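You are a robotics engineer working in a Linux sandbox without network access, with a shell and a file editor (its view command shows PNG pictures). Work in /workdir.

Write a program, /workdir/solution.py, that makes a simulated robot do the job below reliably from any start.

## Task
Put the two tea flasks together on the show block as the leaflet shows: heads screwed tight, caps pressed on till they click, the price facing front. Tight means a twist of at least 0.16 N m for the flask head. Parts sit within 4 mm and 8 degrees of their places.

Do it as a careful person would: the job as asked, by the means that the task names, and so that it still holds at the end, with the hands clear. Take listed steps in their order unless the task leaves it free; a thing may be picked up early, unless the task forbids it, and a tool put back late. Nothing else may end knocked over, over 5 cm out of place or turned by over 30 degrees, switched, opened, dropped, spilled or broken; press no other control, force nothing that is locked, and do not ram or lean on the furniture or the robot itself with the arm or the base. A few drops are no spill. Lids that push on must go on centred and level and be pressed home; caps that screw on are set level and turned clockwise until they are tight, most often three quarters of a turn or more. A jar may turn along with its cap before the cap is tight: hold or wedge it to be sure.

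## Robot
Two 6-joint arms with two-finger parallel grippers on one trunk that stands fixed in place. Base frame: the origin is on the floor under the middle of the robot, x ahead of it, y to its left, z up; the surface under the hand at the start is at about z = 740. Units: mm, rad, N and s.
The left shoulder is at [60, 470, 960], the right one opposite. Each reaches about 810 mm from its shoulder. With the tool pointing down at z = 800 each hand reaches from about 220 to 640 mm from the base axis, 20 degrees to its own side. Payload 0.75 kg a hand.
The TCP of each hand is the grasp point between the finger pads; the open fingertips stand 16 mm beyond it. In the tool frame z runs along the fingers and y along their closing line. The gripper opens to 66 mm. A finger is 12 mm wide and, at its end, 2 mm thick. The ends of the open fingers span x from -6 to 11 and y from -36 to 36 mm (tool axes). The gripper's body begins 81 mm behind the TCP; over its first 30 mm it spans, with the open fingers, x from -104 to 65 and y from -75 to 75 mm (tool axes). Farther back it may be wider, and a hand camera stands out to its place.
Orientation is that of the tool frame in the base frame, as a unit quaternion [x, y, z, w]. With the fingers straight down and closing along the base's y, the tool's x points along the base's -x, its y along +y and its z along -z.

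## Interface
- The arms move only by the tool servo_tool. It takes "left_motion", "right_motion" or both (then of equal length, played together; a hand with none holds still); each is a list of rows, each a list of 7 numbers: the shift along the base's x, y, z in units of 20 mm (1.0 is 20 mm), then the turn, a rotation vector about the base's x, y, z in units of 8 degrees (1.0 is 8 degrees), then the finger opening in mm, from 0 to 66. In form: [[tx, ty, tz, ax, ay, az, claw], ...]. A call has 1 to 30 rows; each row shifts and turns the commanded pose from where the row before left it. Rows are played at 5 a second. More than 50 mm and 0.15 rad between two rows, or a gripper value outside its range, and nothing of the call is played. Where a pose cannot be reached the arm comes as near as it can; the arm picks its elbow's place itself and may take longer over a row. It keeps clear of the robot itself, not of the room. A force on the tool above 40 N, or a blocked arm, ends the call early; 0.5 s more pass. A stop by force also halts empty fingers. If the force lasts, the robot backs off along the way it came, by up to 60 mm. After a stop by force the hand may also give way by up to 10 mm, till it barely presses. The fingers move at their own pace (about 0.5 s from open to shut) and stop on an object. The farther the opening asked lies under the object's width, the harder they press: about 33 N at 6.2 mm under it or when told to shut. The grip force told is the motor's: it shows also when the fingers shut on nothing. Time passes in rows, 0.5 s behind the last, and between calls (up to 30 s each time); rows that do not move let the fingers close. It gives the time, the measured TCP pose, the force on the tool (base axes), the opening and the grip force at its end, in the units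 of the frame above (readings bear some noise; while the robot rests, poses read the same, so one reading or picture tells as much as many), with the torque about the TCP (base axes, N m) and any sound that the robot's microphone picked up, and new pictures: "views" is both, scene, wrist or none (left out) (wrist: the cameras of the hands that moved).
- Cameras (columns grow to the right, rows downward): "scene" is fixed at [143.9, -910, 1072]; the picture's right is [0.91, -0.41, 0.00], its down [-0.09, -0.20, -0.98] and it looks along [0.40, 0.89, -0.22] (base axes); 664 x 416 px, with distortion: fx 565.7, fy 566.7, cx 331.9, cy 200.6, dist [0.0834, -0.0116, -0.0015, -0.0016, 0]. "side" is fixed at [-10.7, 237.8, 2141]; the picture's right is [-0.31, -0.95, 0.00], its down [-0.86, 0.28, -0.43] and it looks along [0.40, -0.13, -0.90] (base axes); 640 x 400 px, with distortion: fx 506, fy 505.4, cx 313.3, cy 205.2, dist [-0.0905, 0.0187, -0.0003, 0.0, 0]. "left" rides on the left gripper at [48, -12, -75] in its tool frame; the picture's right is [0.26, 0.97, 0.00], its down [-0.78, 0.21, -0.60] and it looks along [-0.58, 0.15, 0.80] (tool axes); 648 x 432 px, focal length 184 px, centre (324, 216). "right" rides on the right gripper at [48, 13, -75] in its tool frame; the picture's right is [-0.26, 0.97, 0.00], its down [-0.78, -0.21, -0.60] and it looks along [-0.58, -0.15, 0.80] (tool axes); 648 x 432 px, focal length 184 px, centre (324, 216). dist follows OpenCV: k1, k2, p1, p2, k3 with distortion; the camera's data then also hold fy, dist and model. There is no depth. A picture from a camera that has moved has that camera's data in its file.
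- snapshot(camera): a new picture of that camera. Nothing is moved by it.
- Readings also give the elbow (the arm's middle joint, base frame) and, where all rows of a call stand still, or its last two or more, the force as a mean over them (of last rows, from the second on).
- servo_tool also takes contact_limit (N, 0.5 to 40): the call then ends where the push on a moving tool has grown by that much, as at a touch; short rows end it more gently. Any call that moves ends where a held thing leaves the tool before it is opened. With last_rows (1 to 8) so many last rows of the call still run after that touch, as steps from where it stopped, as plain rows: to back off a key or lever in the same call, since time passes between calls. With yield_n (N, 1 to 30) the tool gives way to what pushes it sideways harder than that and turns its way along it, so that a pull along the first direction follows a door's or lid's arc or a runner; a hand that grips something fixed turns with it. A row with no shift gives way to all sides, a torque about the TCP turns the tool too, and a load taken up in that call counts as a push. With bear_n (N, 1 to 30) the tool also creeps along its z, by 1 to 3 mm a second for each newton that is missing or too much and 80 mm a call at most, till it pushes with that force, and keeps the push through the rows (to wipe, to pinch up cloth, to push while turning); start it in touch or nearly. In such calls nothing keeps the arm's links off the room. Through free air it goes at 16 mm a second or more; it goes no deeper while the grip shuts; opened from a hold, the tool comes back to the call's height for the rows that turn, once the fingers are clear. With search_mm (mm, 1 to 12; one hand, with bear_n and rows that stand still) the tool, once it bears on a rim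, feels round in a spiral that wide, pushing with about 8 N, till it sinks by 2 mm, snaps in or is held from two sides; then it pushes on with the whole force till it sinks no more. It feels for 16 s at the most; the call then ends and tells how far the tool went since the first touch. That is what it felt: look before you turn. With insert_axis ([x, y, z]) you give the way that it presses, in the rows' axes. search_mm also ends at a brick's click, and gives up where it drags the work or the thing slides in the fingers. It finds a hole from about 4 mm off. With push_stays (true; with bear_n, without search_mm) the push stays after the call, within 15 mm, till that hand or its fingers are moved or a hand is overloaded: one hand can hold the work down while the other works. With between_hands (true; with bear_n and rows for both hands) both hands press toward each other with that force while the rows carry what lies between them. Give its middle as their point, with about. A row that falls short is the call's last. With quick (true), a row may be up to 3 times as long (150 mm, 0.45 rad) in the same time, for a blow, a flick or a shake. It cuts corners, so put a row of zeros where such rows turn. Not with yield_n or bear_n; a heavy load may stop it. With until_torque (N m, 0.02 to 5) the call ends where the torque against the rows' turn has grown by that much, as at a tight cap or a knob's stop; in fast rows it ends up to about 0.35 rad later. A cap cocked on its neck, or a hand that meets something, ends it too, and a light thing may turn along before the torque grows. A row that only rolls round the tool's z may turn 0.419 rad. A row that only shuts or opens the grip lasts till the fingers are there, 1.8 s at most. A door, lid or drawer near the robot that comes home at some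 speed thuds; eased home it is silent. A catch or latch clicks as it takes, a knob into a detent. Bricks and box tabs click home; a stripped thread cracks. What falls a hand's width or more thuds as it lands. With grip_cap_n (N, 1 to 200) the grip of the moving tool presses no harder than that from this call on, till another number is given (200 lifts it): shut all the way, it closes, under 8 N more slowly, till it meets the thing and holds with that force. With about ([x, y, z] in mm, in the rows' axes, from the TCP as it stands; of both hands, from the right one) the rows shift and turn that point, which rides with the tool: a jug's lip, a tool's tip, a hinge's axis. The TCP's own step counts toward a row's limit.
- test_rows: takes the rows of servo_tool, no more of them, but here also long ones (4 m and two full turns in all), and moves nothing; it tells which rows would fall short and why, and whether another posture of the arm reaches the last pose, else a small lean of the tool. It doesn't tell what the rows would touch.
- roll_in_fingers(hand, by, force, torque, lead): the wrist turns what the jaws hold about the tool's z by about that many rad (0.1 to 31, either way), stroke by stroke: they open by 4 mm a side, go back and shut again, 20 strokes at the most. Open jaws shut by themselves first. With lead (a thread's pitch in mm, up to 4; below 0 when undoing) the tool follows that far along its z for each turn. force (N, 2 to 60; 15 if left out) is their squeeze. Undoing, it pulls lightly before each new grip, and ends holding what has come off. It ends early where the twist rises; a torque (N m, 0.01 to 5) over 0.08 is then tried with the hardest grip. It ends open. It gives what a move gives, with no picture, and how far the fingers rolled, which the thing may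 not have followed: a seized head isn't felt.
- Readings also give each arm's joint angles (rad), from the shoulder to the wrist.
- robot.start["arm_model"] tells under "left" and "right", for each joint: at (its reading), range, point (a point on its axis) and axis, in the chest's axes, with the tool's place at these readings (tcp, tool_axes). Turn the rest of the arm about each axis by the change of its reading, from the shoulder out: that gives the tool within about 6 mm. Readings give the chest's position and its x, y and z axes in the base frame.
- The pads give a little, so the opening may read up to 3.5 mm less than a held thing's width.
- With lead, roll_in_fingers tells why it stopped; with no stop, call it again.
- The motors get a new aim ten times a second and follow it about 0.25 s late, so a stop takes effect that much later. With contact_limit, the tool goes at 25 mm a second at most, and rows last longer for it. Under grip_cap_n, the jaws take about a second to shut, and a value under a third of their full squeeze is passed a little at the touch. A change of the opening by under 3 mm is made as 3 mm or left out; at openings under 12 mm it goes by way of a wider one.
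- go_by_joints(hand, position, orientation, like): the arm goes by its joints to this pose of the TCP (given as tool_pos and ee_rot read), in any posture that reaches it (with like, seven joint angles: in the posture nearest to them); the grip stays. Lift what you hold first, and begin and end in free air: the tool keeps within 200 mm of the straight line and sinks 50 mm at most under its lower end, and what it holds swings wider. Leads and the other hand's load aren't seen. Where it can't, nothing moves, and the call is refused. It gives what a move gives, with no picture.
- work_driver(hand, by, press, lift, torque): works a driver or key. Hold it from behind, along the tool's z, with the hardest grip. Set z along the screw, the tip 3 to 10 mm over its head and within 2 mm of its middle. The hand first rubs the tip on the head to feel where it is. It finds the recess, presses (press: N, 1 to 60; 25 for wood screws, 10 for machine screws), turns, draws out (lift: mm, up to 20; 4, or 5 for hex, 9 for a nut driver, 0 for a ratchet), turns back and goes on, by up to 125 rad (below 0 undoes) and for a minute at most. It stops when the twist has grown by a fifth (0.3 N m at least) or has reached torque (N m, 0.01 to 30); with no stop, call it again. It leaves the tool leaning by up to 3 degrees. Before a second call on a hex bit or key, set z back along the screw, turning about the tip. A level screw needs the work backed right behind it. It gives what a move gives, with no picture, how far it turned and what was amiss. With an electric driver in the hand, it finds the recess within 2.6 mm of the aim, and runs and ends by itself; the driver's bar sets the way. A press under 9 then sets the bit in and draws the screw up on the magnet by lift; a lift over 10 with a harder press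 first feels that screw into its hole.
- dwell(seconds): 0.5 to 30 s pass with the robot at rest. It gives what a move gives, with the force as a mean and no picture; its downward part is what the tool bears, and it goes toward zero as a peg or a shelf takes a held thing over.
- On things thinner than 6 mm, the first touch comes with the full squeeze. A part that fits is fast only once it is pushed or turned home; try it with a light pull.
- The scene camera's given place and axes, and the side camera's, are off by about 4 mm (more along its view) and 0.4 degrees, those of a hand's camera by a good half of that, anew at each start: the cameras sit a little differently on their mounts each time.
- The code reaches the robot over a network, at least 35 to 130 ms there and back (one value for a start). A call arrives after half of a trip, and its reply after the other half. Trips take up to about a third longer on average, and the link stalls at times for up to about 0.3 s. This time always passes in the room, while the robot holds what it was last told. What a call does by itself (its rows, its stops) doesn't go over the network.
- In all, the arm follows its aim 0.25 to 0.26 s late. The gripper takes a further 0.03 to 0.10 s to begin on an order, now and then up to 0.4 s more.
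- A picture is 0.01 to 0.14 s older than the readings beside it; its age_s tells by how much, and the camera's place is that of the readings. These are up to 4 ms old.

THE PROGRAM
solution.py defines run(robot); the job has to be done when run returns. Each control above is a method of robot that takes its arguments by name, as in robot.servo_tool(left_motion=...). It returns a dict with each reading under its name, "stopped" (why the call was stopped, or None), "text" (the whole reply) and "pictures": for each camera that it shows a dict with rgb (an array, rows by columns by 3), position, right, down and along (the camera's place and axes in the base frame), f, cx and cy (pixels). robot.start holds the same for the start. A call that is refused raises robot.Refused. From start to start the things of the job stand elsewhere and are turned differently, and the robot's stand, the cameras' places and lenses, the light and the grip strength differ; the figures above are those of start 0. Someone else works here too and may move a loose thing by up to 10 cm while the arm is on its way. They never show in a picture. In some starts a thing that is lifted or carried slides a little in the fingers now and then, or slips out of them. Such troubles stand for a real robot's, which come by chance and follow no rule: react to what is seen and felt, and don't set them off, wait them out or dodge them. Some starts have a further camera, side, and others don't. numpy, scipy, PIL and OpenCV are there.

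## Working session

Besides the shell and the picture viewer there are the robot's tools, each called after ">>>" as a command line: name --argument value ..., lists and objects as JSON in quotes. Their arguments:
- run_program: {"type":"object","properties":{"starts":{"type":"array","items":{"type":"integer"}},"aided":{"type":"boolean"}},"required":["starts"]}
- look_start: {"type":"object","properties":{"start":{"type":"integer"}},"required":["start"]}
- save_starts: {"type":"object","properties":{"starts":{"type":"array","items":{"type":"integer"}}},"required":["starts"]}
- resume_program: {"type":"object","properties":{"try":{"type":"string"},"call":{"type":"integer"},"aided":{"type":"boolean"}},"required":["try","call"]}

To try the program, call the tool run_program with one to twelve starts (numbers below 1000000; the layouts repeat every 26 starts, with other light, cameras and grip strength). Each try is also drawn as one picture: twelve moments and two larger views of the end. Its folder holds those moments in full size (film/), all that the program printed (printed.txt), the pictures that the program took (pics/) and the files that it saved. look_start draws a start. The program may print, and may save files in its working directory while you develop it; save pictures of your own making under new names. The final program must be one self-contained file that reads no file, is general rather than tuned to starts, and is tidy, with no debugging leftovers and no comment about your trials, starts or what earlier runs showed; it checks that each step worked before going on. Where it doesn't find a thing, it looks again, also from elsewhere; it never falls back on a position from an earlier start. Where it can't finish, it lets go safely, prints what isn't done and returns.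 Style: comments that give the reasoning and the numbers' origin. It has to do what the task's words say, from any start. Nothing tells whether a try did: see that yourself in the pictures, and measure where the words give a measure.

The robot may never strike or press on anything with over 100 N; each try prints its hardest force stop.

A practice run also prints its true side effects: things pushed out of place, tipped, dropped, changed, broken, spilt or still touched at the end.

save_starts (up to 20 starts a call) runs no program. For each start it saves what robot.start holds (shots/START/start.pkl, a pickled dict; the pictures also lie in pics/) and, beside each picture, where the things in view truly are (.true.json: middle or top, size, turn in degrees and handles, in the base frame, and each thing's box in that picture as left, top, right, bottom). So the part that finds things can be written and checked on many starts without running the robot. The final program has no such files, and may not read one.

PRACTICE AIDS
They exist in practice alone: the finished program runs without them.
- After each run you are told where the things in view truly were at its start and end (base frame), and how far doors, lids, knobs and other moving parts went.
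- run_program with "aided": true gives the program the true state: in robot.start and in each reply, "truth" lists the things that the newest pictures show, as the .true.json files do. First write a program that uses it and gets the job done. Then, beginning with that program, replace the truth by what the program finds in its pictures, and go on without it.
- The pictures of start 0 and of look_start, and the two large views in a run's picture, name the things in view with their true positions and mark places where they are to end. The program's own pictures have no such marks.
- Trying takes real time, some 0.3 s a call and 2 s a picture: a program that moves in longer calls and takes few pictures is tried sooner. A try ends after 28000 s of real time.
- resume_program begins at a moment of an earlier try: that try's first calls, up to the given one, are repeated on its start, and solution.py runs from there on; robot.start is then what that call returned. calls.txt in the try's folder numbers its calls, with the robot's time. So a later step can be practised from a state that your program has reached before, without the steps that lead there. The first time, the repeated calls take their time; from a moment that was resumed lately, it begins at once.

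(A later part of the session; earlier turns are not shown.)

```bash
cd /workdir; cat src/c_kit.py src/d_arm.py
```

```text
# ----------------------------------------------------------------------------
# The kit. All sizes were measured in close-up pictures. Places are given in the
# kit's own frame: on the floor under the middle of the show block, x away from
# the robot, y to its left. Where that frame lies is found anew in every run.
# ----------------------------------------------------------------------------
TABLE_TOP, BOARD_TOP, BLOCK_TOP = 740.0, 748.0, 758.3
BOARD_X, BOARD_Y = (-192.3, 146.2), (-429.3, 429.3)
BLOCK_X, BLOCK_Y = (-62.3, 62.3), (-115.0, 115.0)
SEATS = {1: (15.6, 60.1, BLOCK_TOP), -1: (15.6, -60.1, BLOCK_TOP)}      # by side: 1 is left, -1 is right
SLOT = (-46.0, 0.0, BLOCK_TOP)
STANDS = {1: (-102.5, 175.0, BOARD_TOP), -1: (-102.5, -175.0, BOARD_TOP)}
HOLDER = (-147.5, 0.0, BOARD_TOP)

# The board is blue and all around it is wood, which gives its outline a known colour step.
BOARD = Body(Shape(solids=[box(BOARD_X, BOARD_Y, (-1, 0))], lines=outline(BOARD_X, BOARD_Y, 0), step=(1, 0, -1)),
             pose((0, 0, BOARD_TOP)))
BLOCK = Body(Shape(solids=[box(BLOCK_X, BLOCK_Y, (BOARD_TOP, BLOCK_TOP))], step=(-1, 0, 1),
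                   lines=outline(BLOCK_X, BLOCK_Y, BOARD_TOP) + outline(BLOCK_X, BLOCK_Y, BLOCK_TOP)), pose())
SEAT = Shape(tubes=[(32.1, 36.5, 0, 8.5)], circles=[(r, z) for r in (32.1, 36.5) for z in (0.1, 8.5)])
LANDMARKS = [BOARD, BLOCK] + [Body(SEAT, pose(place)) for place in SEATS.values()]

TABLE = Body(Shape(solids=[box((-900, 900), (-1200, 1200), (600, TABLE_TOP)),
                           box(BOARD_X, BOARD_Y, (TABLE_TOP, BOARD_TOP - 1))]), pose())
SLOT_WALLS = Body(Shape(solids=[box((2.3 * s, 5.5 * s), (-34, 34), (0, 13)) for s in (1, -1)]
                        + [box((-5.5, 5.5), (31 * s, 34 * s), (0, 13)) for s in (1, -1)]), pose(SLOT))
# The leaflet on its easel, grown by the 20 mm by which its place varies.
LEAFLET = Body(Shape(solids=[[(x, y, z) for x, z in ((135, 740), (135, 752), (285, 1012), (330, 1012), (400, 740))
                              for y in (-232, 232)]]), pose())
FITTINGS = [SLOT_WALLS, LEAFLET, Body(Shape(solids=[box((-5, 5), (-21, 21), (0, 9))]), pose(HOLDER))]
FITTINGS += [Body(Shape(tubes=[(0, 25, 0, 7.5), (0, 17, 0, 13)]), pose(place)) for place in STANDS.values()]


class Kind:
    """A sort of part. Its frame is at the middle of its underside, z up when it stands as it should."""

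    def __init__(self, name, shape, width, grip_height, grip_force, round_=True):
        self.name, self.shape, self.round = name, shape, round_
        self.width, self.grip_height, self.grip_force = width, grip_height, grip_force
        self.height = shape.bounds[1, 2]
        self.skin = shape.skin(8)


BOOT = Kind('boot', Shape(tubes=[(27.6, 29.4, 0, 25.7), (0, 28, 0, 3)], flanks=[(29.4, 0, 25.7)],
                          circles=[(29.4, 25.7), (27.6, 25.7), (29.4, 0.1)]), 58.8, 21, 12)
FLASK = Kind('flask', Shape(tubes=[(0, 25.6, 0, 110), (0, 23.5, 110, 113), (17.9, 19.3, 113, 129.6)],
                            flanks=[(25.6, 0, 110), (19.3, 114, 129.6)],
                            circles=[(25.6, 0.1), (17.9, 129.6), (19.3, 129.6)]), 51.2, 88, 25)
RING = Kind('carry ring', Shape(tubes=[(20.8, 27.3, 0, 5.8)],
                                solids=[box((26, 48), (7 * s, 9.5 * s), (2, 5.5)) for s in (1, -1)]
                                + [box((45, 48), (-8, 8), (2, 5.5))],
                                circles=[(27.3, 5.8), (20.8, 5.8), (27.3, 0.1)],
                                lines=[((28, y, 5.5), (44, y, 5.5)) for y in (-9.5, -7, 7, 9.5)]
                                + [((48, -6, 5.5), (48, 6, 5.5))]), 54.6, 4, 12, round_=False)
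STRAINER = Kind('strainer', Shape(tubes=[(0, 15.7, 0, 41.5), (15.3, 20.1, 41.5, 49.5)],
                                  circles=[(20.1, 49.5), (15.3, 49.5), (20.1, 41.5), (15.7, 0.1)]), 40.2, 46, 12)
HEAD = Kind('head', Shape(tubes=[(0, 25.85, 0, 23.5), (6.4, 10.7, 23.5, 36.6)],
                          circles=[(25.85, 0.1), (25.85, 23.5), (10.7, 36.6), (6.4, 36.6)]), 51.7, 14, 30)
CAP = Kind('cap', Shape(tubes=[(0, 17.05, 0, 14.3), (0, 14.2, 14.3, 18)], flanks=[(17.05, 0, 14.3)],
                        circles=[(17.05, 0.1), (17.05, 14.3), (14.2, 18)]), 34.1, 11, 20)
SIGN_X, SIGN_Y = (-1.6, 1.6), (-28.8, 28.8)
SIGN = Kind('price sign', Shape(solids=[box(SIGN_X, SIGN_Y, (0, 47))],
                                lines=outline(SIGN_X, SIGN_Y, 47) + outline(SIGN_X, SIGN_Y, 0.1)
                                + [((x, y, 0), (x, y, 47)) for x in SIGN_X for y in SIGN_Y]),
            57.6, 36, 6, round_=False)


class Part(Body):
    def __init__(self, kind, side, colour):
        super().__init__(kind.shape, None)
        self.kind, self.side, self.colour = kind, side, colour
        self.name = {1: 'left ', -1: 'right ', 0: ''}[side] + kind.name


# ----------------------------------------------------------------------------
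# The arm. Link lengths and ranges are those of robot.start["arm_model"]. Its
# third joint is locked; the other six are counted so that both arms are alike.
# ----------------------------------------------------------------------------
SHOULDER = np.array([60.0, 470.0, 960.0])
UPPER_ARM, FOREARM, HAND = np.array([59.55, 0.0, 300.0]), 300.0, 199.7
JOINTS = [0, 1, 3, 4, 5, 6]
JOINT_SIGNS = {1: np.array([-1, 1, 1, -1, 1, -1]), -1: np.ones(6)}
JOINT_RANGE = np.array([(-3.05, 3.05), (-1.81, 1.22), (0.04, 3.10), (-3.05, 3.05), (-1.83, 2.19), (-3.05, 3.05)])
WRIST_REACH = 591.0                 # from the shoulder; rows fall short from about 597 mm on
STIFFNESS = np.array([70, 115, 180, 20, 48, 20])       # N m / rad, from the force read against the joints' lag
DOWN = np.diag([-1.0, 1.0, -1.0])   # the tool with its fingers straight down
OPEN = 66.0
PAD = np.array([4.0, 0.0, 8.0])     # the middle of the pads' last 16 mm, in the tool frame


def chain(q):
    """The tool's pose in the shoulder's frame, and each joint's axis and a point on it."""
    R, axes, frames = np.eye(3), [], []
    for angle, (i, j, k) in zip(q, [(0, 1, 2), (2, 0, 1), (2, 0, 1), (0, 1, 2), (2, 0, 1), (0, 1, 2)]):
        step = np.eye(3)
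        step[i, i] = step[j, j] = np.cos(angle)
        step[j, i], step[i, j] = np.sin(angle), -np.sin(angle)
        axes.append(R[:, k])
        R = R @ step
        frames.append(R)
    elbow = frames[1] @ UPPER_ARM
    wrist = elbow + FOREARM * frames[2][:, 2]
    return pose(wrist + HAND * R[:, 2], R), np.array(axes), np.array([0 * elbow, 0 * elbow, elbow] + [wrist] * 3)


def jacobian(q, point=(0, 0, 0)):
    T, axes, origins = chain(q)
    return np.vstack([np.cross(axes, apply(T, point) - origins).T, axes.T])


def postures(T):
    """The two elbow-up postures that give this tool pose; none where it is too far or too near."""
    wrist, upper = T[:3, 3] - HAND * T[:3, 2], np.linalg.norm(UPPER_ARM)
    reach, crank = np.linalg.norm(wrist), np.arctan2(UPPER_ARM[0], UPPER_ARM[2])
    if not 150 < reach < WRIST_REACH:
        return []
    bend = np.arccos((reach ** 2 - upper ** 2 - FOREARM ** 2) / (2 * upper * FOREARM))
    lean = (np.arctan2(np.hypot(*wrist[:2]), wrist[2])
            - np.arctan2(FOREARM * np.sin(bend), upper + FOREARM * np.cos(bend)))
    first = [heading(wrist), lean - crank, bend + crank]
    M = chain(first + [0, 0, 0])[0][:3, :3].T @ T[:3, :3]
    roll, pitch, spin = heading(M[:, 2]), np.arccos(M[2, 2].clip(-1, 1)), np.arctan2(M[2, 1], -M[2, 0])
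    return [np.r_[first, roll, pitch, spin], np.r_[first, wrap(roll + np.pi), -pitch, wrap(spin + np.pi)]]


def usual_lag(q, way):
    """How far each joint's command leads it (rad) while it moves the given way: friction and sag, as measured."""
    T, axes, _ = chain(q)
    lever, hanging = np.sin(q[1] + 0.2), axes @ np.cross(T[:3, 2], -EZ)
    lag = way * np.array([2.4, 0, 7.5, 1.7, 4.4, 2.0]) - np.array([0, 0, 4, 17 * hanging[3], 11 * hanging[4], 0])
    lag[1] = 3 - 13.5 * lever if way[1] > 0 else -30 - 29 * lever
    return lag / 1000


def finger(gap, side, corners):
    return (np.array(corners, float) + [0, (gap - OPEN) / 2, 0]) * [1, side, 1]


def gripper(gap):
    """The gripper as an obstacle. Sizes are the robot's data sheet's, shared out as the pictures show."""
    blade = [(x, y, z) for xs, ys, z in (((0, 10), (33, 36), 16), ((-27, 32), (39, 55), -50),
                                         ((-22, 26), (39, 75), -81)) for x in xs for y in ys]
    return Shape(solids=[finger(gap, 1, blade), finger(gap, -1, blade)])


PALM = Shape(solids=[box((-32, 32), (-75, 75), (-111, -81)), box((-104, -25), (-26, 26), (-140, -81)),
                     box((30, 68), (-28, 28), (-100, -68)), box((-38, 38), (-42, 42), (-225, -111))])
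PALM_SKIN = PALM.skin(20)
LINK = Shape(tubes=[(0, 42, 0, 300)])


def finger_screen(gap):
    """What the fingers hide from their own camera."""
    blade = [(9.6, 33, 17), (0.5, 33, 17), (-25, 39.5, -48), (-17, 40, -85), (24, 41, -85), (30, 41, -50),
             (20, 39, -36), (9.6, 36, 17), (0.5, 36, 17), (-17, 62, -85), (24, 62, -85), (30, 62, -50),
             (20, 56, -30), (-19, 62, -55)]
    return Shape(solids=[finger(gap, 1, blade), finger(gap, -1, blade), box((-30, 22), (-75, 75), (-110, -74))])


def finger_edges(gap):
    """The dark fingers' outlines in the tool frame, which tell how the camera sits on the hand."""
    lines = [((-0.2, 33.0, 15.1), (-22.9, 39.3, -46.5)), ((8.6, 33.1, 16), (1.2, 33.1, 16)),
             ((18.2, 55.5, -29.5), (9.3, 34.9, 16.1)), ((-17.3, 40.5, -58), (-17.5, 40.6, -66))]
    shape = Shape(lines=[finger(gap, 1, line) for line in lines], step=(1, 1, 1))
    return [Body(shape, np.diag([1.0, side, 1, 1])) for side in (1, -1)]


class Trouble(Exception):
    """A step went otherwise than planned; the job looks again and decides anew."""


class Arm:
    """One arm, seen in the kit's frame.

    The readings are degrees off the truth, but a few constants explain that to half a millimetre:
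    the joints' zeros, the shoulder's place and the camera's seat. A Kalman filter learns them from
    every picture that shows the board or the block.
    """

    # One sigma (rad, mm) of: six joint zeros; shift and turn of the shoulder and of the camera's seat;
    # and the shift and turn of the tool that all this leaves unexplained at any one place.
    DOUBT = np.r_[np.array([1.5, 1, 1, 4.5, 1, 2.5]) * DEG, 10, 10, 4, np.array([0.5, 0.5, 1]) * DEG,
                  1.6, 1.6, 3, np.full(3, 0.3 * DEG), np.full(3, 0.5), np.full(3, 0.15 * DEG)]

    def __init__(self, robot, side, kit):
        self.robot, self.side, self.name = robot, side, 'left' if side > 0 else 'right'
        self.shoulder = SHOULDER * [1, side, 1]
        self.stand = inv(kit) @ pose(self.shoulder)
        self.seat = pose((47.7, -12.7 * side, -75.45),
                         Rotation.from_euler('ZYX', [90 - 14.85 * side, 0, -36.65], degrees=True).as_matrix())
        self.x, self.P = np.zeros(24), np.diag(self.DOUBT ** 2)
        self.way, self.extra_lag = np.ones(6), {1: np.zeros(6), -1: np.zeros(6)}
        self.opening, self.push, self.heard = OPEN, np.zeros(3), ''
        self.held = self.in_hand = None
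        self.read(robot.start)
        self.guess_command()

    # -- where things are ------------------------------------------------------

    def read(self, reply):
        self.reply, self.gap = reply, reply[self.name + '_finger_gap']
        q = np.array(reply[self.name + '_joint angles'])[JOINTS] * JOINT_SIGNS[self.side]
        # Angles are told to 1 mrad only, the tool's place to 0.1 mm: let that sharpen them.
        J, miss = jacobian(q)[:3], reply[self.name + '_tool_pos'] - self.shoulder - chain(q)[0][:3, 3]
        self.q = q + J.T @ np.linalg.solve(J @ J.T + 300 ** 2 * np.eye(3), miss)

    def base(self, x=None):
        return moved(self.stand, (self.x if x is None else x)[6:12])

    def tool(self, q=None, x=None):
        x = self.x if x is None else x
        return moved(self.base(x) @ chain((self.q if q is None else q) + x[:6])[0], x[18:])

    def mount(self, x=None):
        return self.seat @ moved(np.eye(4), (self.x if x is None else x)[12:18])

    def solve(self, T, near=None):
        """The readings at which the tool truly has the pose T: all of them, or the one nearest to a posture."""
        found = [q - self.x[:6] for q in postures(inv(self.base()) @ moved(T, -self.x[18:]))]
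        found = [q for q in found if (q > JOINT_RANGE[:, 0] + 0.08).all() and (q < JOINT_RANGE[:, 1] - 0.08).all()]
        return found if near is None else min(found, key=lambda q: np.abs(q - near).sum(), default=None)

    def bodies(self):
        """The arm as an obstacle to sight and to the other arm."""
        joints = apply(self.base(), chain(self.q + self.x[:6])[2][1:4])
        links = [Body(LINK, pose(a, Rotation.align_vectors([b - a], [EZ])[0].as_matrix()))
                 for a, b in zip(joints, joints[1:])]
        return links + [Body(PALM, self.tool()), Body(gripper(self.gap), self.tool())]

    # -- calibration -----------------------------------------------------------

    def learn(self, picture, camera, bodies, others, stages, starts=(0,)):
        """Update the constants from a picture of known bodies; camera(x) is its pose as they predict it."""
        picture.T = camera(self.x)
        H = np.stack([twist(camera(self.x + 1e-3 * d), picture.T) for d in np.diag(self.DOUBT)], 1) / (1e-3 * self.DOUBT)
        # Sorted so that the first freedom is the one that moves the picture most, a turn counting at 200 mm.
        scale = np.repeat([1.0, 200.0], 3)
        spread, axes = np.linalg.eigh(H @ self.P @ H.T * np.outer(scale, scale))
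        free = (axes * np.sqrt(spread))[:, ::-1] / scale[:, None]
        # The bodies moving one way is the camera moving the other.
        fit = max((Fit([picture], bodies, others, picture.eye, -free, stages, start * np.eye(6)[0])
                   for start in starts), key=lambda f: f.total - f.a @ f.a)
        if fit.support > 0.4 and fit.a @ fit.a < 40:
            gain = self.P @ H.T @ np.linalg.inv(free).T
            step = gain @ fit.a
            self.x = self.x + step
            self.P = self.P - gain @ (np.eye(6) - fit.doubt) @ gain.T
            # Some doubt returns: for the curvature over a long step, and so that the filter never goes deaf.
            self.P += np.diag((0.01 * self.DOUBT) ** 2 + (0.02 * self.DOUBT * np.abs(step / self.DOUBT).max()) ** 2)
            picture.T = camera(self.x)
        return fit

    def look(self, others, rough=False):
        """A picture from the hand's camera, placed in the kit's frame by the landmarks in it."""
        picture = Picture(self.robot.snapshot(camera=self.name)['pictures'][self.name])
        if rough:
            self.learn(picture, self.mount, finger_edges(self.gap), [],
                       ((16, True), (6, True), (3, True)), starts=(-1, 0, 1))
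        picture.screens = [Body(finger_screen(self.gap), inv(self.mount()))]
        self.x[18:], self.P[18:], self.P[:, 18:] = 0, 0, 0
        self.P[18:, 18:] = np.diag(self.DOUBT[18:] ** 2)
        sight = (picture, lambda x: self.tool(x=x) @ self.mount(x), LANDMARKS, others)
        if rough:
            self.learn(*sight, ((50, True), (25, True), (10, True)), starts=(-2, -1, 0, 1, 2))
        picture.fit = self.learn(*sight, ((6, True), (3, False)))
        return picture

    # -- motion ----------------------------------------------------------------

    def lag(self, q, way):
        return usual_lag(q, way) + np.where(way > 0, self.extra_lag[1], self.extra_lag[-1])

    def guess_command(self):
        """Rows count from the commanded pose, which no reading tells: estimate it after a stop."""
        self.command, self.in_step = chain(self.q + usual_lag(self.q, np.ones(6)))[0], False

    def note(self, reply):
        self.read(reply)
        self.heard += ' '.join(line for line in reply['text'].lower().splitlines() if 'sound' in line or 'heard' in line)

    def jump(self, q):
        """Go by joints through free air; that sets the commanded pose exactly."""
        target = chain(q)[0]
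        like = np.zeros(7)
        like[JOINTS] = q * JOINT_SIGNS[self.side]
        before = self.q
        self.note(self.robot.go_by_joints(hand=self.name, position=(target[:3, 3] + self.shoulder).tolist(),
                                          orientation=Rotation.from_matrix(target[:3, :3]).as_quat().tolist(),
                                          like=like.tolist()))
        self.command, self.in_step, self.way = target, True, np.where(self.q >= before, 1.0, -1.0)

    def play(self, path, push=(0, 0, 0), free=True, **options):
        """Lead the joints through the postures, a row each, while the pads come to push with the given force.

        The joints are springs with friction, so each is commanded ahead by its lag, and by the
        deflection that the push takes. In free air, what they still miss corrects the lags.
        """
        start, aim, rows, pushes = self.q, self.q.copy(), [], np.linspace(self.push, push, len(path) + 1)[1:]
        for q, self.push in zip(path, pushes):
            change = q - aim
            goes = (change * self.way > 0) | (np.abs(change) > 0.0006)      # not worth reversing for less
            self.way, aim = np.where(goes, np.sign(change), self.way), np.where(goes, q, aim)
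            load = jacobian(aim + self.x[:6], PAD)[:3].T @ self.push / 1000
            target = chain(aim + self.lag(aim, self.way) + load / STIFFNESS)[0]
            step = twist(target, self.command)
            n = int(max(np.linalg.norm(step[:3]) / 48, np.linalg.norm(step[3:]) / 0.145)) + 1
            rows += [np.r_[step[:3] / 20 / n, step[3:] / (8 * DEG) / n, self.opening].tolist()] * n
            self.command = target
        for k in range(0, len(rows), 30):
            self.note(self.robot.servo_tool(**{self.name + '_motion': rows[k:k + 30]}, **options))
            cut_short = self.reply['stopped'] or next((key for key in self.reply if 'out of reach' in key), None)
            if cut_short:
                self.push = np.zeros(3)
                self.guess_command()
                raise Trouble(f'the {self.name} arm stopped: {cut_short}')
        if free:
            miss = np.where(np.abs(aim - start) > 0.0005, aim - self.q, 0).clip(-0.02, 0.02)
            for way, extra in self.extra_lag.items():
                extra[:] = (extra + miss * np.where(self.way == way, 0.8, 0.3)).clip(-0.03, 0.03)

    def line(self, T, step=8.0, start=None):
        """Postures along the straight way to T, slow at both ends; None where the arm cannot follow it."""
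        q = self.q if start is None else start
        origin, path = self.tool(q), []
        way = twist(T, origin)
        for share in eased(max(np.linalg.norm(way[:3]), 150 * np.linalg.norm(way[3:])) / step):
            before, q = q, self.solve(moved(origin, share * way), q)
            if q is None or np.abs(q - before).max() > 0.5:
                return None
            path.append(q)
        return path

    def glide(self, T, step=8.0, **options):
        path = self.line(T, step)
        if path is None:
            raise Trouble(f'the {self.name} arm cannot go straight there')
        self.play(path, **options)

    def settle(self, T, point=PAD, within=0.5, tries=5):
        """Correct until the given point of the tool is where the pose T has it; height matters least."""
        for _ in range(tries):
            miss = apply(T, point) - apply(self.tool(), point)
            turn = np.linalg.norm(twist(T, self.tool())[3:])
            if np.hypot(*miss[:2]) < within and abs(miss[2]) < 3 * within and turn < 1.5 * within * DEG:
                return
            self.glide(T, step=4.0)

    def grip(self, opening, force=None, rows=1):
        """Work the fingers while the arm's command stays as it is."""
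        self.opening = float(np.clip(opening, 0, OPEN))
        options = {} if force is None else {'grip_cap_n': force}
        self.note(self.robot.servo_tool(**{self.name + '_motion': [[0] * 6 + [self.opening]] * rows}, **options))


def eased(rows):
    """Shares of a way that takes this many rows at full speed; the slow end keeps the joints from coasting."""
    n = int(np.ceil(1.5 * rows)) + 1
    t = np.arange(1, n + 1) / n
    return t * t * (3 - 2 * t)


def swing(q0, q1, step=40.0):
    """Postures along the straight way in joint space."""
    longest = max(np.linalg.norm(jacobian(q) @ (q1 - q0) * np.repeat([1, 300], 3)) for q in (q0, (q0 + q1) / 2, q1))
    return [q0 + share * (q1 - q0) for share in eased(max(longest, 150 * np.abs(q1 - q0).max()) / step)]
```

```bash
cd /workdir; cat src/e_room.py src/g_hands.py
```

```text
# ----------------------------------------------------------------------------
# What stands where, and how a hand gets past it.
# ----------------------------------------------------------------------------
def locate_kit(picture):
    """The kit's frame in the base frame, to a centimetre, from a fixed camera; None if it is not seen."""
    fits = []
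    for x, y in itertools.product(range(425, 726, 75), range(-240, 241, 60)):
        guess = pose((x, y, 0))
        fit = Fit([picture], [Body(b.shape, guess @ b.T) for b in (BOARD, BLOCK)], [], np.array([x, y, BLOCK_TOP]),
                  freedom((60, 60, 8), (0.5, 0.5, 6)), ((40, True), (15, True), (5, True)))
        fits.append((fit.total, fit.support, fit.move @ guess))
    _, support, T = max(fits, key=lambda f: f[0])
    if support < 0.45:
        return None
    return pose(np.r_[apply(T, (0, 0, BLOCK_TOP))[:2], 0], rot(heading(T[:3, 0]) * EZ))


def tool_axes(azimuth, tilt):
    """Fingers down, then leaning by tilt toward the azimuth; they close across that direction."""
    return rot(azimuth * EZ) @ rot(-tilt * EY) @ DOWN


def strain(q):
    """How awkward a posture is for fine work: near full stretch, the wrist straight or wound up."""
    reach = np.linalg.norm(chain(q)[2][3])
    return (max(reach - 570, 0) / 8) ** 2 + (max(0.35 - abs(q[4]), 0) / 0.12) ** 2 + 0.3 * q[3] ** 2 + 0.1 * q[5] ** 2


class Room:
    def __init__(self, robot, kit):
        self.robot = robot
        self.arms = {side: Arm(robot, side, kit) for side in (1, -1)}
        self.parts = {(kind, side): Part(kind, side, colour) for side, own in ((1, 'black'), (-1, 'green'))
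                      for kind, colour in ((BOOT, own), (FLASK, own), (RING, 'yellow'), (STRAINER, 'steel'),
                                           (HEAD, own), (CAP, 'yellow'))}
        self.parts[SIGN, 0] = Part(SIGN, 0, 'red')
        # The robot's own platform reaches to x = 170 in the base frame.
        self.fittings = FITTINGS + [Body(Shape(solids=[box((-200, 175), (-700, 700), (0, 880))]), inv(kit))]

    def things(self, arm, *but):
        """All that may be in this arm's way or in its camera's, landmarks apart."""
        for one in self.arms.values():
            if one.held:
                one.held.T = one.tool() @ one.in_hand
        parts = [part for part in self.parts.values() if part.T is not None and part not in but]
        return parts + self.fittings + self.arms[-arm.side].bodies()

    def look(self, arm, rough=False):
        return arm.look(self.things(arm), rough)

    def clearance(self, arm, path, gap, load=None, but=(), cap=20):
        """The least room (mm) that the hand, the forearm and a load (its points in the tool frame) keep."""
        fine = finger_skin(round(gap)) if load is None else np.vstack([finger_skin(round(gap)), load])
        points, spare = [], np.r_[np.zeros(len(fine)), np.full(len(PALM_SKIN), 4), np.full(6, 45)]
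        for q in path:
            elbow, wrist = apply(arm.base(), chain(q + arm.x[:6])[2][2:4])
            points += [apply(arm.tool(q), np.vstack([fine, PALM_SKIN])), np.linspace(elbow, wrist, 6)]
        points, spare = np.vstack(points), np.tile(spare, len(path))
        return min((body.distance(points, cap + 45) - spare).min()
                   for body in [TABLE] + LANDMARKS + self.things(arm, arm.held, *but)).clip(None, cap)

    def raised(self, arm, q, z):
        """A posture with the tool at the height z, drawn toward the shoulder if the reach asks for it."""
        T = arm.tool(q)
        back = unit((arm.base()[:3, 3] - T[:3, 3]) * [1, 1, 0])
        options = (arm.solve(shifted(T, (z - T[2, 3]) * EZ + pull * back), q) for pull in range(0, 160, 15))
        return q if z <= T[2, 3] else next((option for option in options if option is not None), None)

    def travel(self, arm, goal):
        """Take the hand and its load to a posture, over everything but no higher than needed."""
        load = apply(arm.in_hand, arm.held.kind.skin) if arm.held else None
        gap = arm.gap if arm.held else arm.opening
        # The hand trails its command by some millimetres; at either end it may be nearer than that to things.
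        needed = min(14, self.clearance(arm, [arm.q, goal], gap, load) - 1.5)
        heights = sorted(arm.tool(q)[2, 3] for q in (arm.q, goal))
        for z in [heights[0]] + list(np.arange(heights[1], 1130, 25)):
            stops = [arm.q, self.raised(arm, arm.q, z), self.raised(arm, goal, z), goal]
            if any(stop is None for stop in stops):
                continue
            legs = [(a, b) for a, b in zip(stops, stops[1:]) if a is not b]
            if all(self.clearance(arm, swing(a, b, 18), gap, load) >= needed for a, b in legs):
                return arm.play([q for a, b in legs for q in swing(a, b, 30 if arm.held else 40)])
        raise Trouble(f'no free way for the {arm.name} hand')

    def view(self, arm, place, azimuth, tilt):
        """Take the tool to a place in the kit's frame (y counted toward the arm's own side), to look or wait."""
        T = pose(np.multiply(place, [1, arm.side, 1]), tool_axes(azimuth * arm.side * DEG, tilt * DEG))
        goal = min(arm.solve(T), key=strain, default=None)
        if goal is None:
            raise Trouble(f'the {arm.name} hand cannot reach its viewpoint')
        self.travel(arm, goal)

    def park(self, arm):
        self.view(arm, (-200, 340, 950), -15, 5)


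@functools.lru_cache(None)
def finger_skin(gap):
    return gripper(gap).skin(7)


# ----------------------------------------------------------------------------
# Taking a part and setting it down.
# ----------------------------------------------------------------------------
def grasp(kind, azimuth, tilt, height=None):
    """The tool's pose in the part's frame, with the pads on either side of its axis."""
    R = tool_axes(azimuth, tilt)
    return pose((kind.grip_height if height is None else height) * EZ - R @ PAD, R)


def refit(part, pictures, others, free, stages=((8, True), (3, False))):
    """Lay the part on its edges in the pictures; the fit's move is not applied."""
    return Fit(pictures, [part], others + LANDMARKS, apply(part.T, part.kind.grip_height * EZ), free, stages)


class Hands(Room):
    def stances(self, arm, part, T, tilt, azimuths):
        """(cost, grasp, posture) for holding the part at the pose T, cheapest first; room is not checked yet."""
        found = []
        for azimuth in azimuths:
            G = grasp(part.kind, azimuth, tilt)
            slope = abs((T @ G)[2, 1])                  # the fingers should close level
            if slope < 0.3:
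                found += [(strain(q) + 30 * slope ** 2, G, q) for q in arm.solve(T @ G)]
        return sorted(found, key=lambda stance: stance[0])

    def crowding(self, arm, part, T, q):
        """The cost of what stands round the open hand at this posture and on its way down; None if it hits."""
        before, part.T = part.T, T
        try:
            above = arm.line(shifted(arm.tool(q), self.headroom(part, arm.tool(q)) * EZ), 20, q)
            opening = self.opening_for(part)
            if above is None or self.clearance(arm, [q] + above, opening) < 1:
                return None
            return (1 - self.clearance(arm, [q] + above, opening, but=[part], cap=10) / 10) ** 2 * 3
        finally:
            part.T = before

    @staticmethod
    def opening_for(part):
        return min(OPEN, part.kind.width + 18)

    @staticmethod
    def headroom(part, tool):
        """How far the hand must rise for its fingertips to be well over the part."""
        return max(apply(part.T, part.kind.skin)[:, 2].max() + 24 - apply(tool, PAD)[2], 30)

    def best_stance(self, arm, part, T, stances):
        best = None
        for cost, G, q in stances:
            if best and cost >= best[0] or cost > 12:
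                break
            crowding = self.crowding(arm, part, T, q)
            if crowding is not None and (best is None or cost + crowding < best[0]):
                best = cost + crowding, G, q
        return best

    def plan(self, arm, part, start, goal):
        """(cost, grasp, posture) of the best grasp at start that also serves at goal; None if none does."""
        azimuths = (0, np.pi) if part.kind is SIGN else np.arange(0, 360, 10) * DEG
        plans = []
        for tilt in np.arange(0, 76, 5) * DEG:
            # A round part may arrive turned any way, so its two ends are chosen apart.
            for group in [azimuths] if part.kind.round else [[azimuth] for azimuth in azimuths]:
                ends = [self.stances(arm, part, T, tilt, group) for T in (start, goal)]
                if all(ends):
                    plans.append((ends[0][0][0] + ends[1][0][0], ends))
        best = None
        for least, ends in sorted(plans, key=lambda plan: plan[0]):
            if best and least >= best[0]:
                break
            taking = self.best_stance(arm, part, start, ends[0])
            setting = taking and self.best_stance(arm, part, goal, ends[1])
            if setting and (best is None or taking[0] + setting[0] < best[0]):
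                best = taking[0] + setting[0], taking, setting
        return best

    def check_lying(self, arm, part, picture):
        """Sharpen the pose of a part at rest; False if it is not where it was."""
        level = part.T[2, 2] > 0.999
        fit = refit(part, [picture], self.things(arm, part),
                    freedom((3, 3, 0.5 if level else 2), (0.3 if level else 3,) * 2 + (0 if part.kind.round and level else 4,)))
        if fit.support < 0.45:
            return False
        part.T = fit.move @ part.T
        return True

    def check_held(self, arm, picture):
        """Measure how the part sits in the fingers: it can slide and swivel between the pads."""
        part, tool = arm.held, arm.tool()
        others = self.things(arm, part)
        fit = Fit([picture], [part], others, apply(tool, PAD),
                  freedom((2, 0.6, 2), (1, 3, 1), tool[:3, :3]), ((8, True), (3, False)))
        arm.in_hand = inv(tool) @ fit.move @ part.T
        return fit

    def pick(self, arm, part, G, q):
        hover = arm.solve(shifted(part.T @ G, self.headroom(part, part.T @ G) * EZ), q)
        arm.opening = self.opening_for(part)
        self.travel(arm, hover)
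        if not self.check_lying(arm, part, self.look(arm)):
            raise Trouble(f'the {part.name} is not where it was')
        arm.settle(shifted(part.T @ G, self.headroom(part, part.T @ G) * EZ), within=1.0)
        arm.glide(shifted(part.T @ G, 3 * EZ))
        if not self.check_lying(arm, part, self.look(arm)):
            raise Trouble(f'the {part.name} is not where it was')
        arm.settle(part.T @ G)
        arm.grip(0, part.kind.grip_force, rows=3)
        arm.held, arm.in_hand = part, inv(arm.tool()) @ part.T
        arm.glide(shifted(arm.tool(), 30 * EZ))
        self.check_held(arm, self.look(arm))

    def release(self, arm):
        part = arm.held
        part.T = arm.tool() @ arm.in_hand
        arm.held = None
        arm.grip(self.opening_for(part))
        arm.glide(shifted(arm.tool(), self.headroom(part, arm.tool()) * EZ))

    def place(self, arm, goal, G, q, depth, mate=None):
        """Lower the held part onto goal from just over its mate, which it enters by depth."""
        part = arm.held
        if part.kind.round:
            # Spin the part's frame about its axis so that the planned stance is kept.
            spin = G @ arm.in_hand
            arm.in_hand = arm.in_hand @ pose(R=rot(-np.arctan2(spin[1, 0] - spin[0, 1], spin[0, 0] + spin[1, 1]) * EZ))

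        def aim(height):
            return shifted(goal, height * EZ) @ inv(arm.in_hand)

        self.travel(arm, arm.solve(aim(depth + 25), q))
        arm.glide(aim(depth + 7))
        for _ in range(3):
            picture = self.look(arm)
            self.check_held(arm, picture)
            if mate:
                before = mate.T
                self.check_lying(arm, mate, picture)
                goal = shifted(goal, apply(mate.T @ inv(before), goal[:3, 3]) - goal[:3, 3])
            off = np.hypot(*(apply(arm.tool(), arm.in_hand[:3, 3]) - goal[:3, 3])[:2])
            arm.settle(aim(depth + 4), arm.in_hand[:3, 3])
            if off < 2:
                break
        arm.glide(aim(-2), step=4, free=False)
        return goal
```

```bash
cd /workdir; cat tmp/harness.py; cat solution.py; cat tmp/dev.py; cat tmp/fm.py
```

```text
# dev harness: loads the sources, logs fits as pictures
import glob,pickle,time,sys,json,os,traceback
for _f in sorted(glob.glob('/workdir/src/[a-z]_*.py')): exec(compile(open(_f).read(),_f,'exec'))
np.set_printoptions(precision=1,suppress=True,linewidth=170)
NAMES={'flask boot':BOOT,'tea flask':FLASK,'carry ring':RING,'tea strainer':STRAINER,'flask head':HEAD,'spout cap':CAP,'price sign':SIGN}
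class Spy:
    def __init__(s,robot,n=0): s.r=robot;s.start=robot.start;s.Refused=robot.Refused;s.n=n;s.log=[];s.truth=robot.start.get('truth');s.t=0
    def __getattr__(s,name):
        def call(**k):
            r=getattr(s.r,name)(**k);s.n+=1;s.t=r.get('time_s',s.t)
            if r.get('truth'): s.truth=r['truth']
            s.log.append((s.n,name,k,{a:b for a,b in r.items() if a!='pictures'}))
            odd=[(a,b) for a,b in r.items() if a not in s.start and 'allow a turn' not in a and 'mean force' not in a and a not in('truth','taken')]
            if odd or r['stopped']: print('   !',s.n,name,r['stopped'],odd)
            return r
        return call
SPY=None;KIT=None;FITS=[]
def say(*a): print(f'[{SPY.n} {SPY.t:.0f}s]',*a)
def overlay(fit,tag,pad=25):
    e=fit.edges[0];p=e.picture
    if not len(e.uv): return
    uv=p.project(apply(fit.move@inv(fit.placed),e.points))
    lo=np.maximum(uv.min(0)-pad,0).astype(int);hi=np.minimum(uv.max(0)+pad,p.size).astype(int);sc=min(4,420/max(hi-lo))
    im=p.rgb[lo[1]:hi[1],lo[0]:hi[0],::-1];im=np.clip(255*(im/max(np.percentile(im,98),60)*.85)**.7,0,255).astype(np.uint8)
    im=cv2.resize(im,None,fx=sc,fy=sc,interpolation=cv2.INTER_CUBIC)
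    for (u,v),k in zip((uv-lo+.5)*sc,fit.supports[0]): cv2.circle(im,(int(u),int(v)),1,(255,0,255) if k>.3 else (0,0,255),-1)
    im=im[::-1,::-1].copy();cv2.putText(im,f'{SPY.n} {tag} {fit.support:.2f}',(3,14),0,.45,(0,255,255))
    os.makedirs('fits',exist_ok=True);cv2.imwrite(f'fits/{SPY.n:04d}_{len(FITS):03d}.jpg',im);FITS.append(tag)
_init=Fit.__init__
def _fi(s,pictures,bodies,others,about,free,stages=((6,False),(3,False)),start=None):
    global LAST
    _E=Edges.__init__;seen=[]
    def E(e,p,b,*a,**k): seen.append(b[0].T);_E(e,p,b,*a,**k)
    Edges.__init__=E
    try: _init(s,pictures,bodies,others,about,free,stages,start)
    finally: Edges.__init__=_E
    s.placed=seen[-1]@np.linalg.inv(bodies[0].T);LAST=s
Fit.__init__=_fi
def true_of(part):
    c=apply(part.T,part.kind.height/2*EZ+(10.5*EX if part.kind is RING else 0))
    o=[(np.array(t['centre'])-KIT,t) for t in SPY.truth or [] if NAMES.get(t['name']) is part.kind]
    if not o: return ''
    p,t=min(o,key=lambda x:np.linalg.norm(x[0]-c))
    return f"est-true {c-p} tilt {angle_between(part.T[:3,2],EZ)/DEG:.1f}/{t['tilt']} yaw {heading(part.T[:3,0])/DEG:.0f}/{t['yaw']} z {t['foot_top_z']}"
def watch(cls,name,after):
    f=getattr(cls,name)
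    def g(s,*a,**k):
        n=SPY.n;r=f(s,*a,**k);after(s,r,n,*a,**k);return r
    setattr(cls,name,g)
def _cl(s,r,n,arm,part,*a,**k): overlay(LAST,part.name);say(' rest',part.name,r,f'{LAST.support:.2f}',LAST.count,LAST.a,true_of(part))
def _ch(s,r,n,arm,*a,**k): s.things(arm);overlay(LAST,'held');say(' held',f'{LAST.support:.2f}',LAST.count,LAST.a,f'gap {arm.gap}',true_of(arm.held))
def _st(s,r,n,T,point=PAD,**k): say('  settle',SPY.n-n,apply(T,point)-apply(s.tool(),point),twist(T,s.tool())[3:]/DEG)
watch(Hands,'check_lying',_cl);watch(Hands,'check_held',_ch);watch(Arm,'settle',_st)
def from_truth(job):
    for t in SPY.start['truth']:
        k=NAMES.get(t['name'])
        if not k: continue
        c=np.array(t['centre'])-KIT;side=0 if k is SIGN else int(np.sign(c[1]))
        job.parts[k,side].T=pose((c[0]-(10.5 if k is RING else 0),c[1],t['foot_top_z'][0]))
def checkpoint(job):
    st=dict(n=SPY.n,KIT=KIT,parts={p.name:p.T for p in job.parts.values()},fit=[b.T for b in job.fittings],
      arms={k:{a:(b.name if isinstance(b,Part) else b) for a,b in vars(m).items() if a not in('robot','reply')} for k,m in job.arms.items()})
    pickle.dump(st,open(f'ck{SPY.n}.pkl','wb'));say('checkpoint')
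def restore(cls,robot,f):
    global SPY,KIT
    st=pickle.load(open(f,'rb'));SPY=Spy(robot,st['n']);KIT=st['KIT'];job=cls(SPY,np.eye(4));by={p.name:p for p in job.parts.values()}
    for n,T in st['parts'].items(): by[n].T=T
    job.fittings[-1].T=st['fit'][-1]
    for k,d in st['arms'].items(): vars(job.arms[k]).update(d);job.arms[k].held=by.get(d['held'])
    return job
def begin(cls,robot):
    global SPY,KIT
    SPY=Spy(robot)
    sg=[t for t in robot.start.get('truth',[]) if t['name']=='price sign']
    K=locate_kit(Picture(robot.start['pictures']['scene']))
    KIT=np.array([sg[0]['centre'][0]+147.5,sg[0]['centre'][1],0]) if sg else K[:3,3]
    return cls(SPY,K)
def guarded(f):
    def run(robot):
        try: f(robot)
        except Exception: traceback.print_exc(file=sys.stdout)
        pickle.dump(SPY.log,open('log.pkl','wb'))
    return run
def stack(side):
    o=[]
    for t in SPY.truth:
        k=NAMES.get(t['name']);c=np.array(t['centre'])-KIT
        if k and np.hypot(c[0]-15.6,c[1]-60.1*side)<25: o.append((c[2],f"{k.name[:4]}({c[0]-15.6:.0f},{c[1]-60.1*side:.0f} z{t['foot_top_z'][0]:.0f}-{t['foot_top_z'][1]:.0f} y{t['yaw']:.0f} t{t['tilt']})"))
    return ' '.join(s for _,s in sorted(o))
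exec(open('/workdir/tmp/harness.py').read())
@guarded
def run(robot):
    job=restore(Hands,robot,'/workdir/runs/017_start0/ck306.pkl')
    arm=job.arms[-1]; P=lambda k:job.parts[k,-1]
    F=lambda:(np.array(arm.reply['right_contact_force']),np.array(arm.reply['right_torque'])*100)
    flask=P(FLASK); head=P(HEAD); cap=P(CAP)
    for e in arm.extra_lag.values(): e[:]=0
    aim=lambda h: pose(apply(head.T,h*EZ))@inv(arm.in_hand)
    def rep(tag): say(tag,apply(arm.tool(),tip)-head.T[:3,3],*F(),stack(-1),arm.heard)
    tip=arm.in_hand[:3,3]
    arm.grip(0,33,rows=2)
    for N in (4,8,12):
        arm.play([arm.solve(aim(24),arm.q)]*2,(0,0,-N),free=False); rep(f'N{N}')
    arm.play([arm.solve(aim(24),arm.q)]*4,free=False); rep('relax')
    arm.glide(aim(32)); rep('pull')
    arm.glide(aim(23),step=3); rep('down')
    job.release(arm); job.check_lying(arm,cap,job.look(arm)); rep('end')
    arm.grip(0,33,rows=2); tip=np.array([5,0,16.]); checkpoint(job)
    R=arm.tool()[:3,:3]; top=apply(cap.T,18*EZ)
    at=lambda h:pose(top+h*EZ-R@tip,R)
    arm.glide(at(8)); arm.settle(at(5),tip); rep('above'); job.look(arm); arm.glide(at(-1),step=2,free=False); rep('touch'); checkpoint(job)
    for N in (4,8,12,15,18,21,24,27,30):
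        arm.play([arm.solve(at(0),arm.q)]*2,(0,0,-N),free=False); rep(f'N{N}')
import glob,pickle,time,sys,json
for _f in sorted(glob.glob('/workdir/src/[a-z]_*.py')): exec(compile(open(_f).read(),_f,'exec'))
np.set_printoptions(precision=2,suppress=True,linewidth=170)
def load(s): return pickle.load(open(f'/workdir/shots/{s}/start.pkl','rb'))
def truth(s):
    th={}
    for f in glob.glob(f'/workdir/shots/{s}/pics/*.true.json'):
        for t in json.load(open(f))['things']: th[(t['name'],tuple(t['centre']))]=t
    return list(th.values())
def show(pic,bodies=(),others=(),sc=1,crop=None,rot180=None,text='',gain=None,about=None,w=80):
    im=pic.rgb[...,::-1]; gain=gain or 200/np.percentile(im,97)
    im=cv2.resize(np.clip(255*(im*gain/255)**.8,0,255).astype(np.uint8),None,fx=sc,fy=sc,interpolation=cv2.INTER_CUBIC)
    if len(bodies):
        e=Edges(pic,bodies,others,3); s=e.support()
        for (u,v),k in zip(e.uv,s): cv2.circle(im,(int((u+.5)*sc),int((v+.5)*sc)),1 if sc>1.9 else 0,(255,0,255) if k>.3 else (0,0,255),-1)
    if about is not None:
        u,v=pic.project(np.array(about,float)).clip(w,pic.size-w).astype(int); crop=(u-w,v-w,u+w,v+w)
    if crop: im=im[int(crop[1]*sc):int(crop[3]*sc),int(crop[0]*sc):int(crop[2]*sc)]
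    if rot180 is None: rot180=pic.dist is None
    im=(im[::-1,::-1] if rot180 else im).copy()
    cv2.putText(im,str(text),(3,14),0,.45,(0,255,255)); return im
def grid(ims,cols,f='/workdir/tmp/m.png'):
    H=max(i.shape[0] for i in ims);W=max(i.shape[1] for i in ims)
    m=np.zeros((H*((len(ims)+cols-1)//cols),W*cols,3),np.uint8)
    for k,i in enumerate(ims): m[k//cols*H:k//cols*H+i.shape[0],k%cols*W:k%cols*W+i.shape[1]]=i
    cv2.imwrite(f,m)
def toolpose(r,h): return pose(r[h+'_tool_pos'],Rotation.from_quat(r[h+'_ee_rot']).as_matrix())
import sys,glob,cv2,numpy as np
# fm.py run first last [cols]: montage of logged fits
a=sys.argv;fs=[f for f in sorted(glob.glob(glob.glob(f'/workdir/runs/{a[1]}*')[0]+'/fits/*.jpg')) if int(a[2])<=int(f.split('/')[-1][:4])<=int(a[3])]
cols=int(a[4]) if len(a)>4 else 4;W=330
m=np.zeros((W*((len(fs)+cols-1)//cols),W*cols,3),np.uint8)
for k,f in enumerate(fs):
    i=cv2.imread(f);s=W/max(i.shape);i=cv2.resize(i,None,fx=s,fy=s,interpolation=cv2.INTER_AREA)[:W,:W];m[k//cols*W:k//cols*W+i.shape[0],k%cols*W:k%cols*W+i.shape[1]]=i
cv2.imwrite('/workdir/tmp/m.png',m)
```

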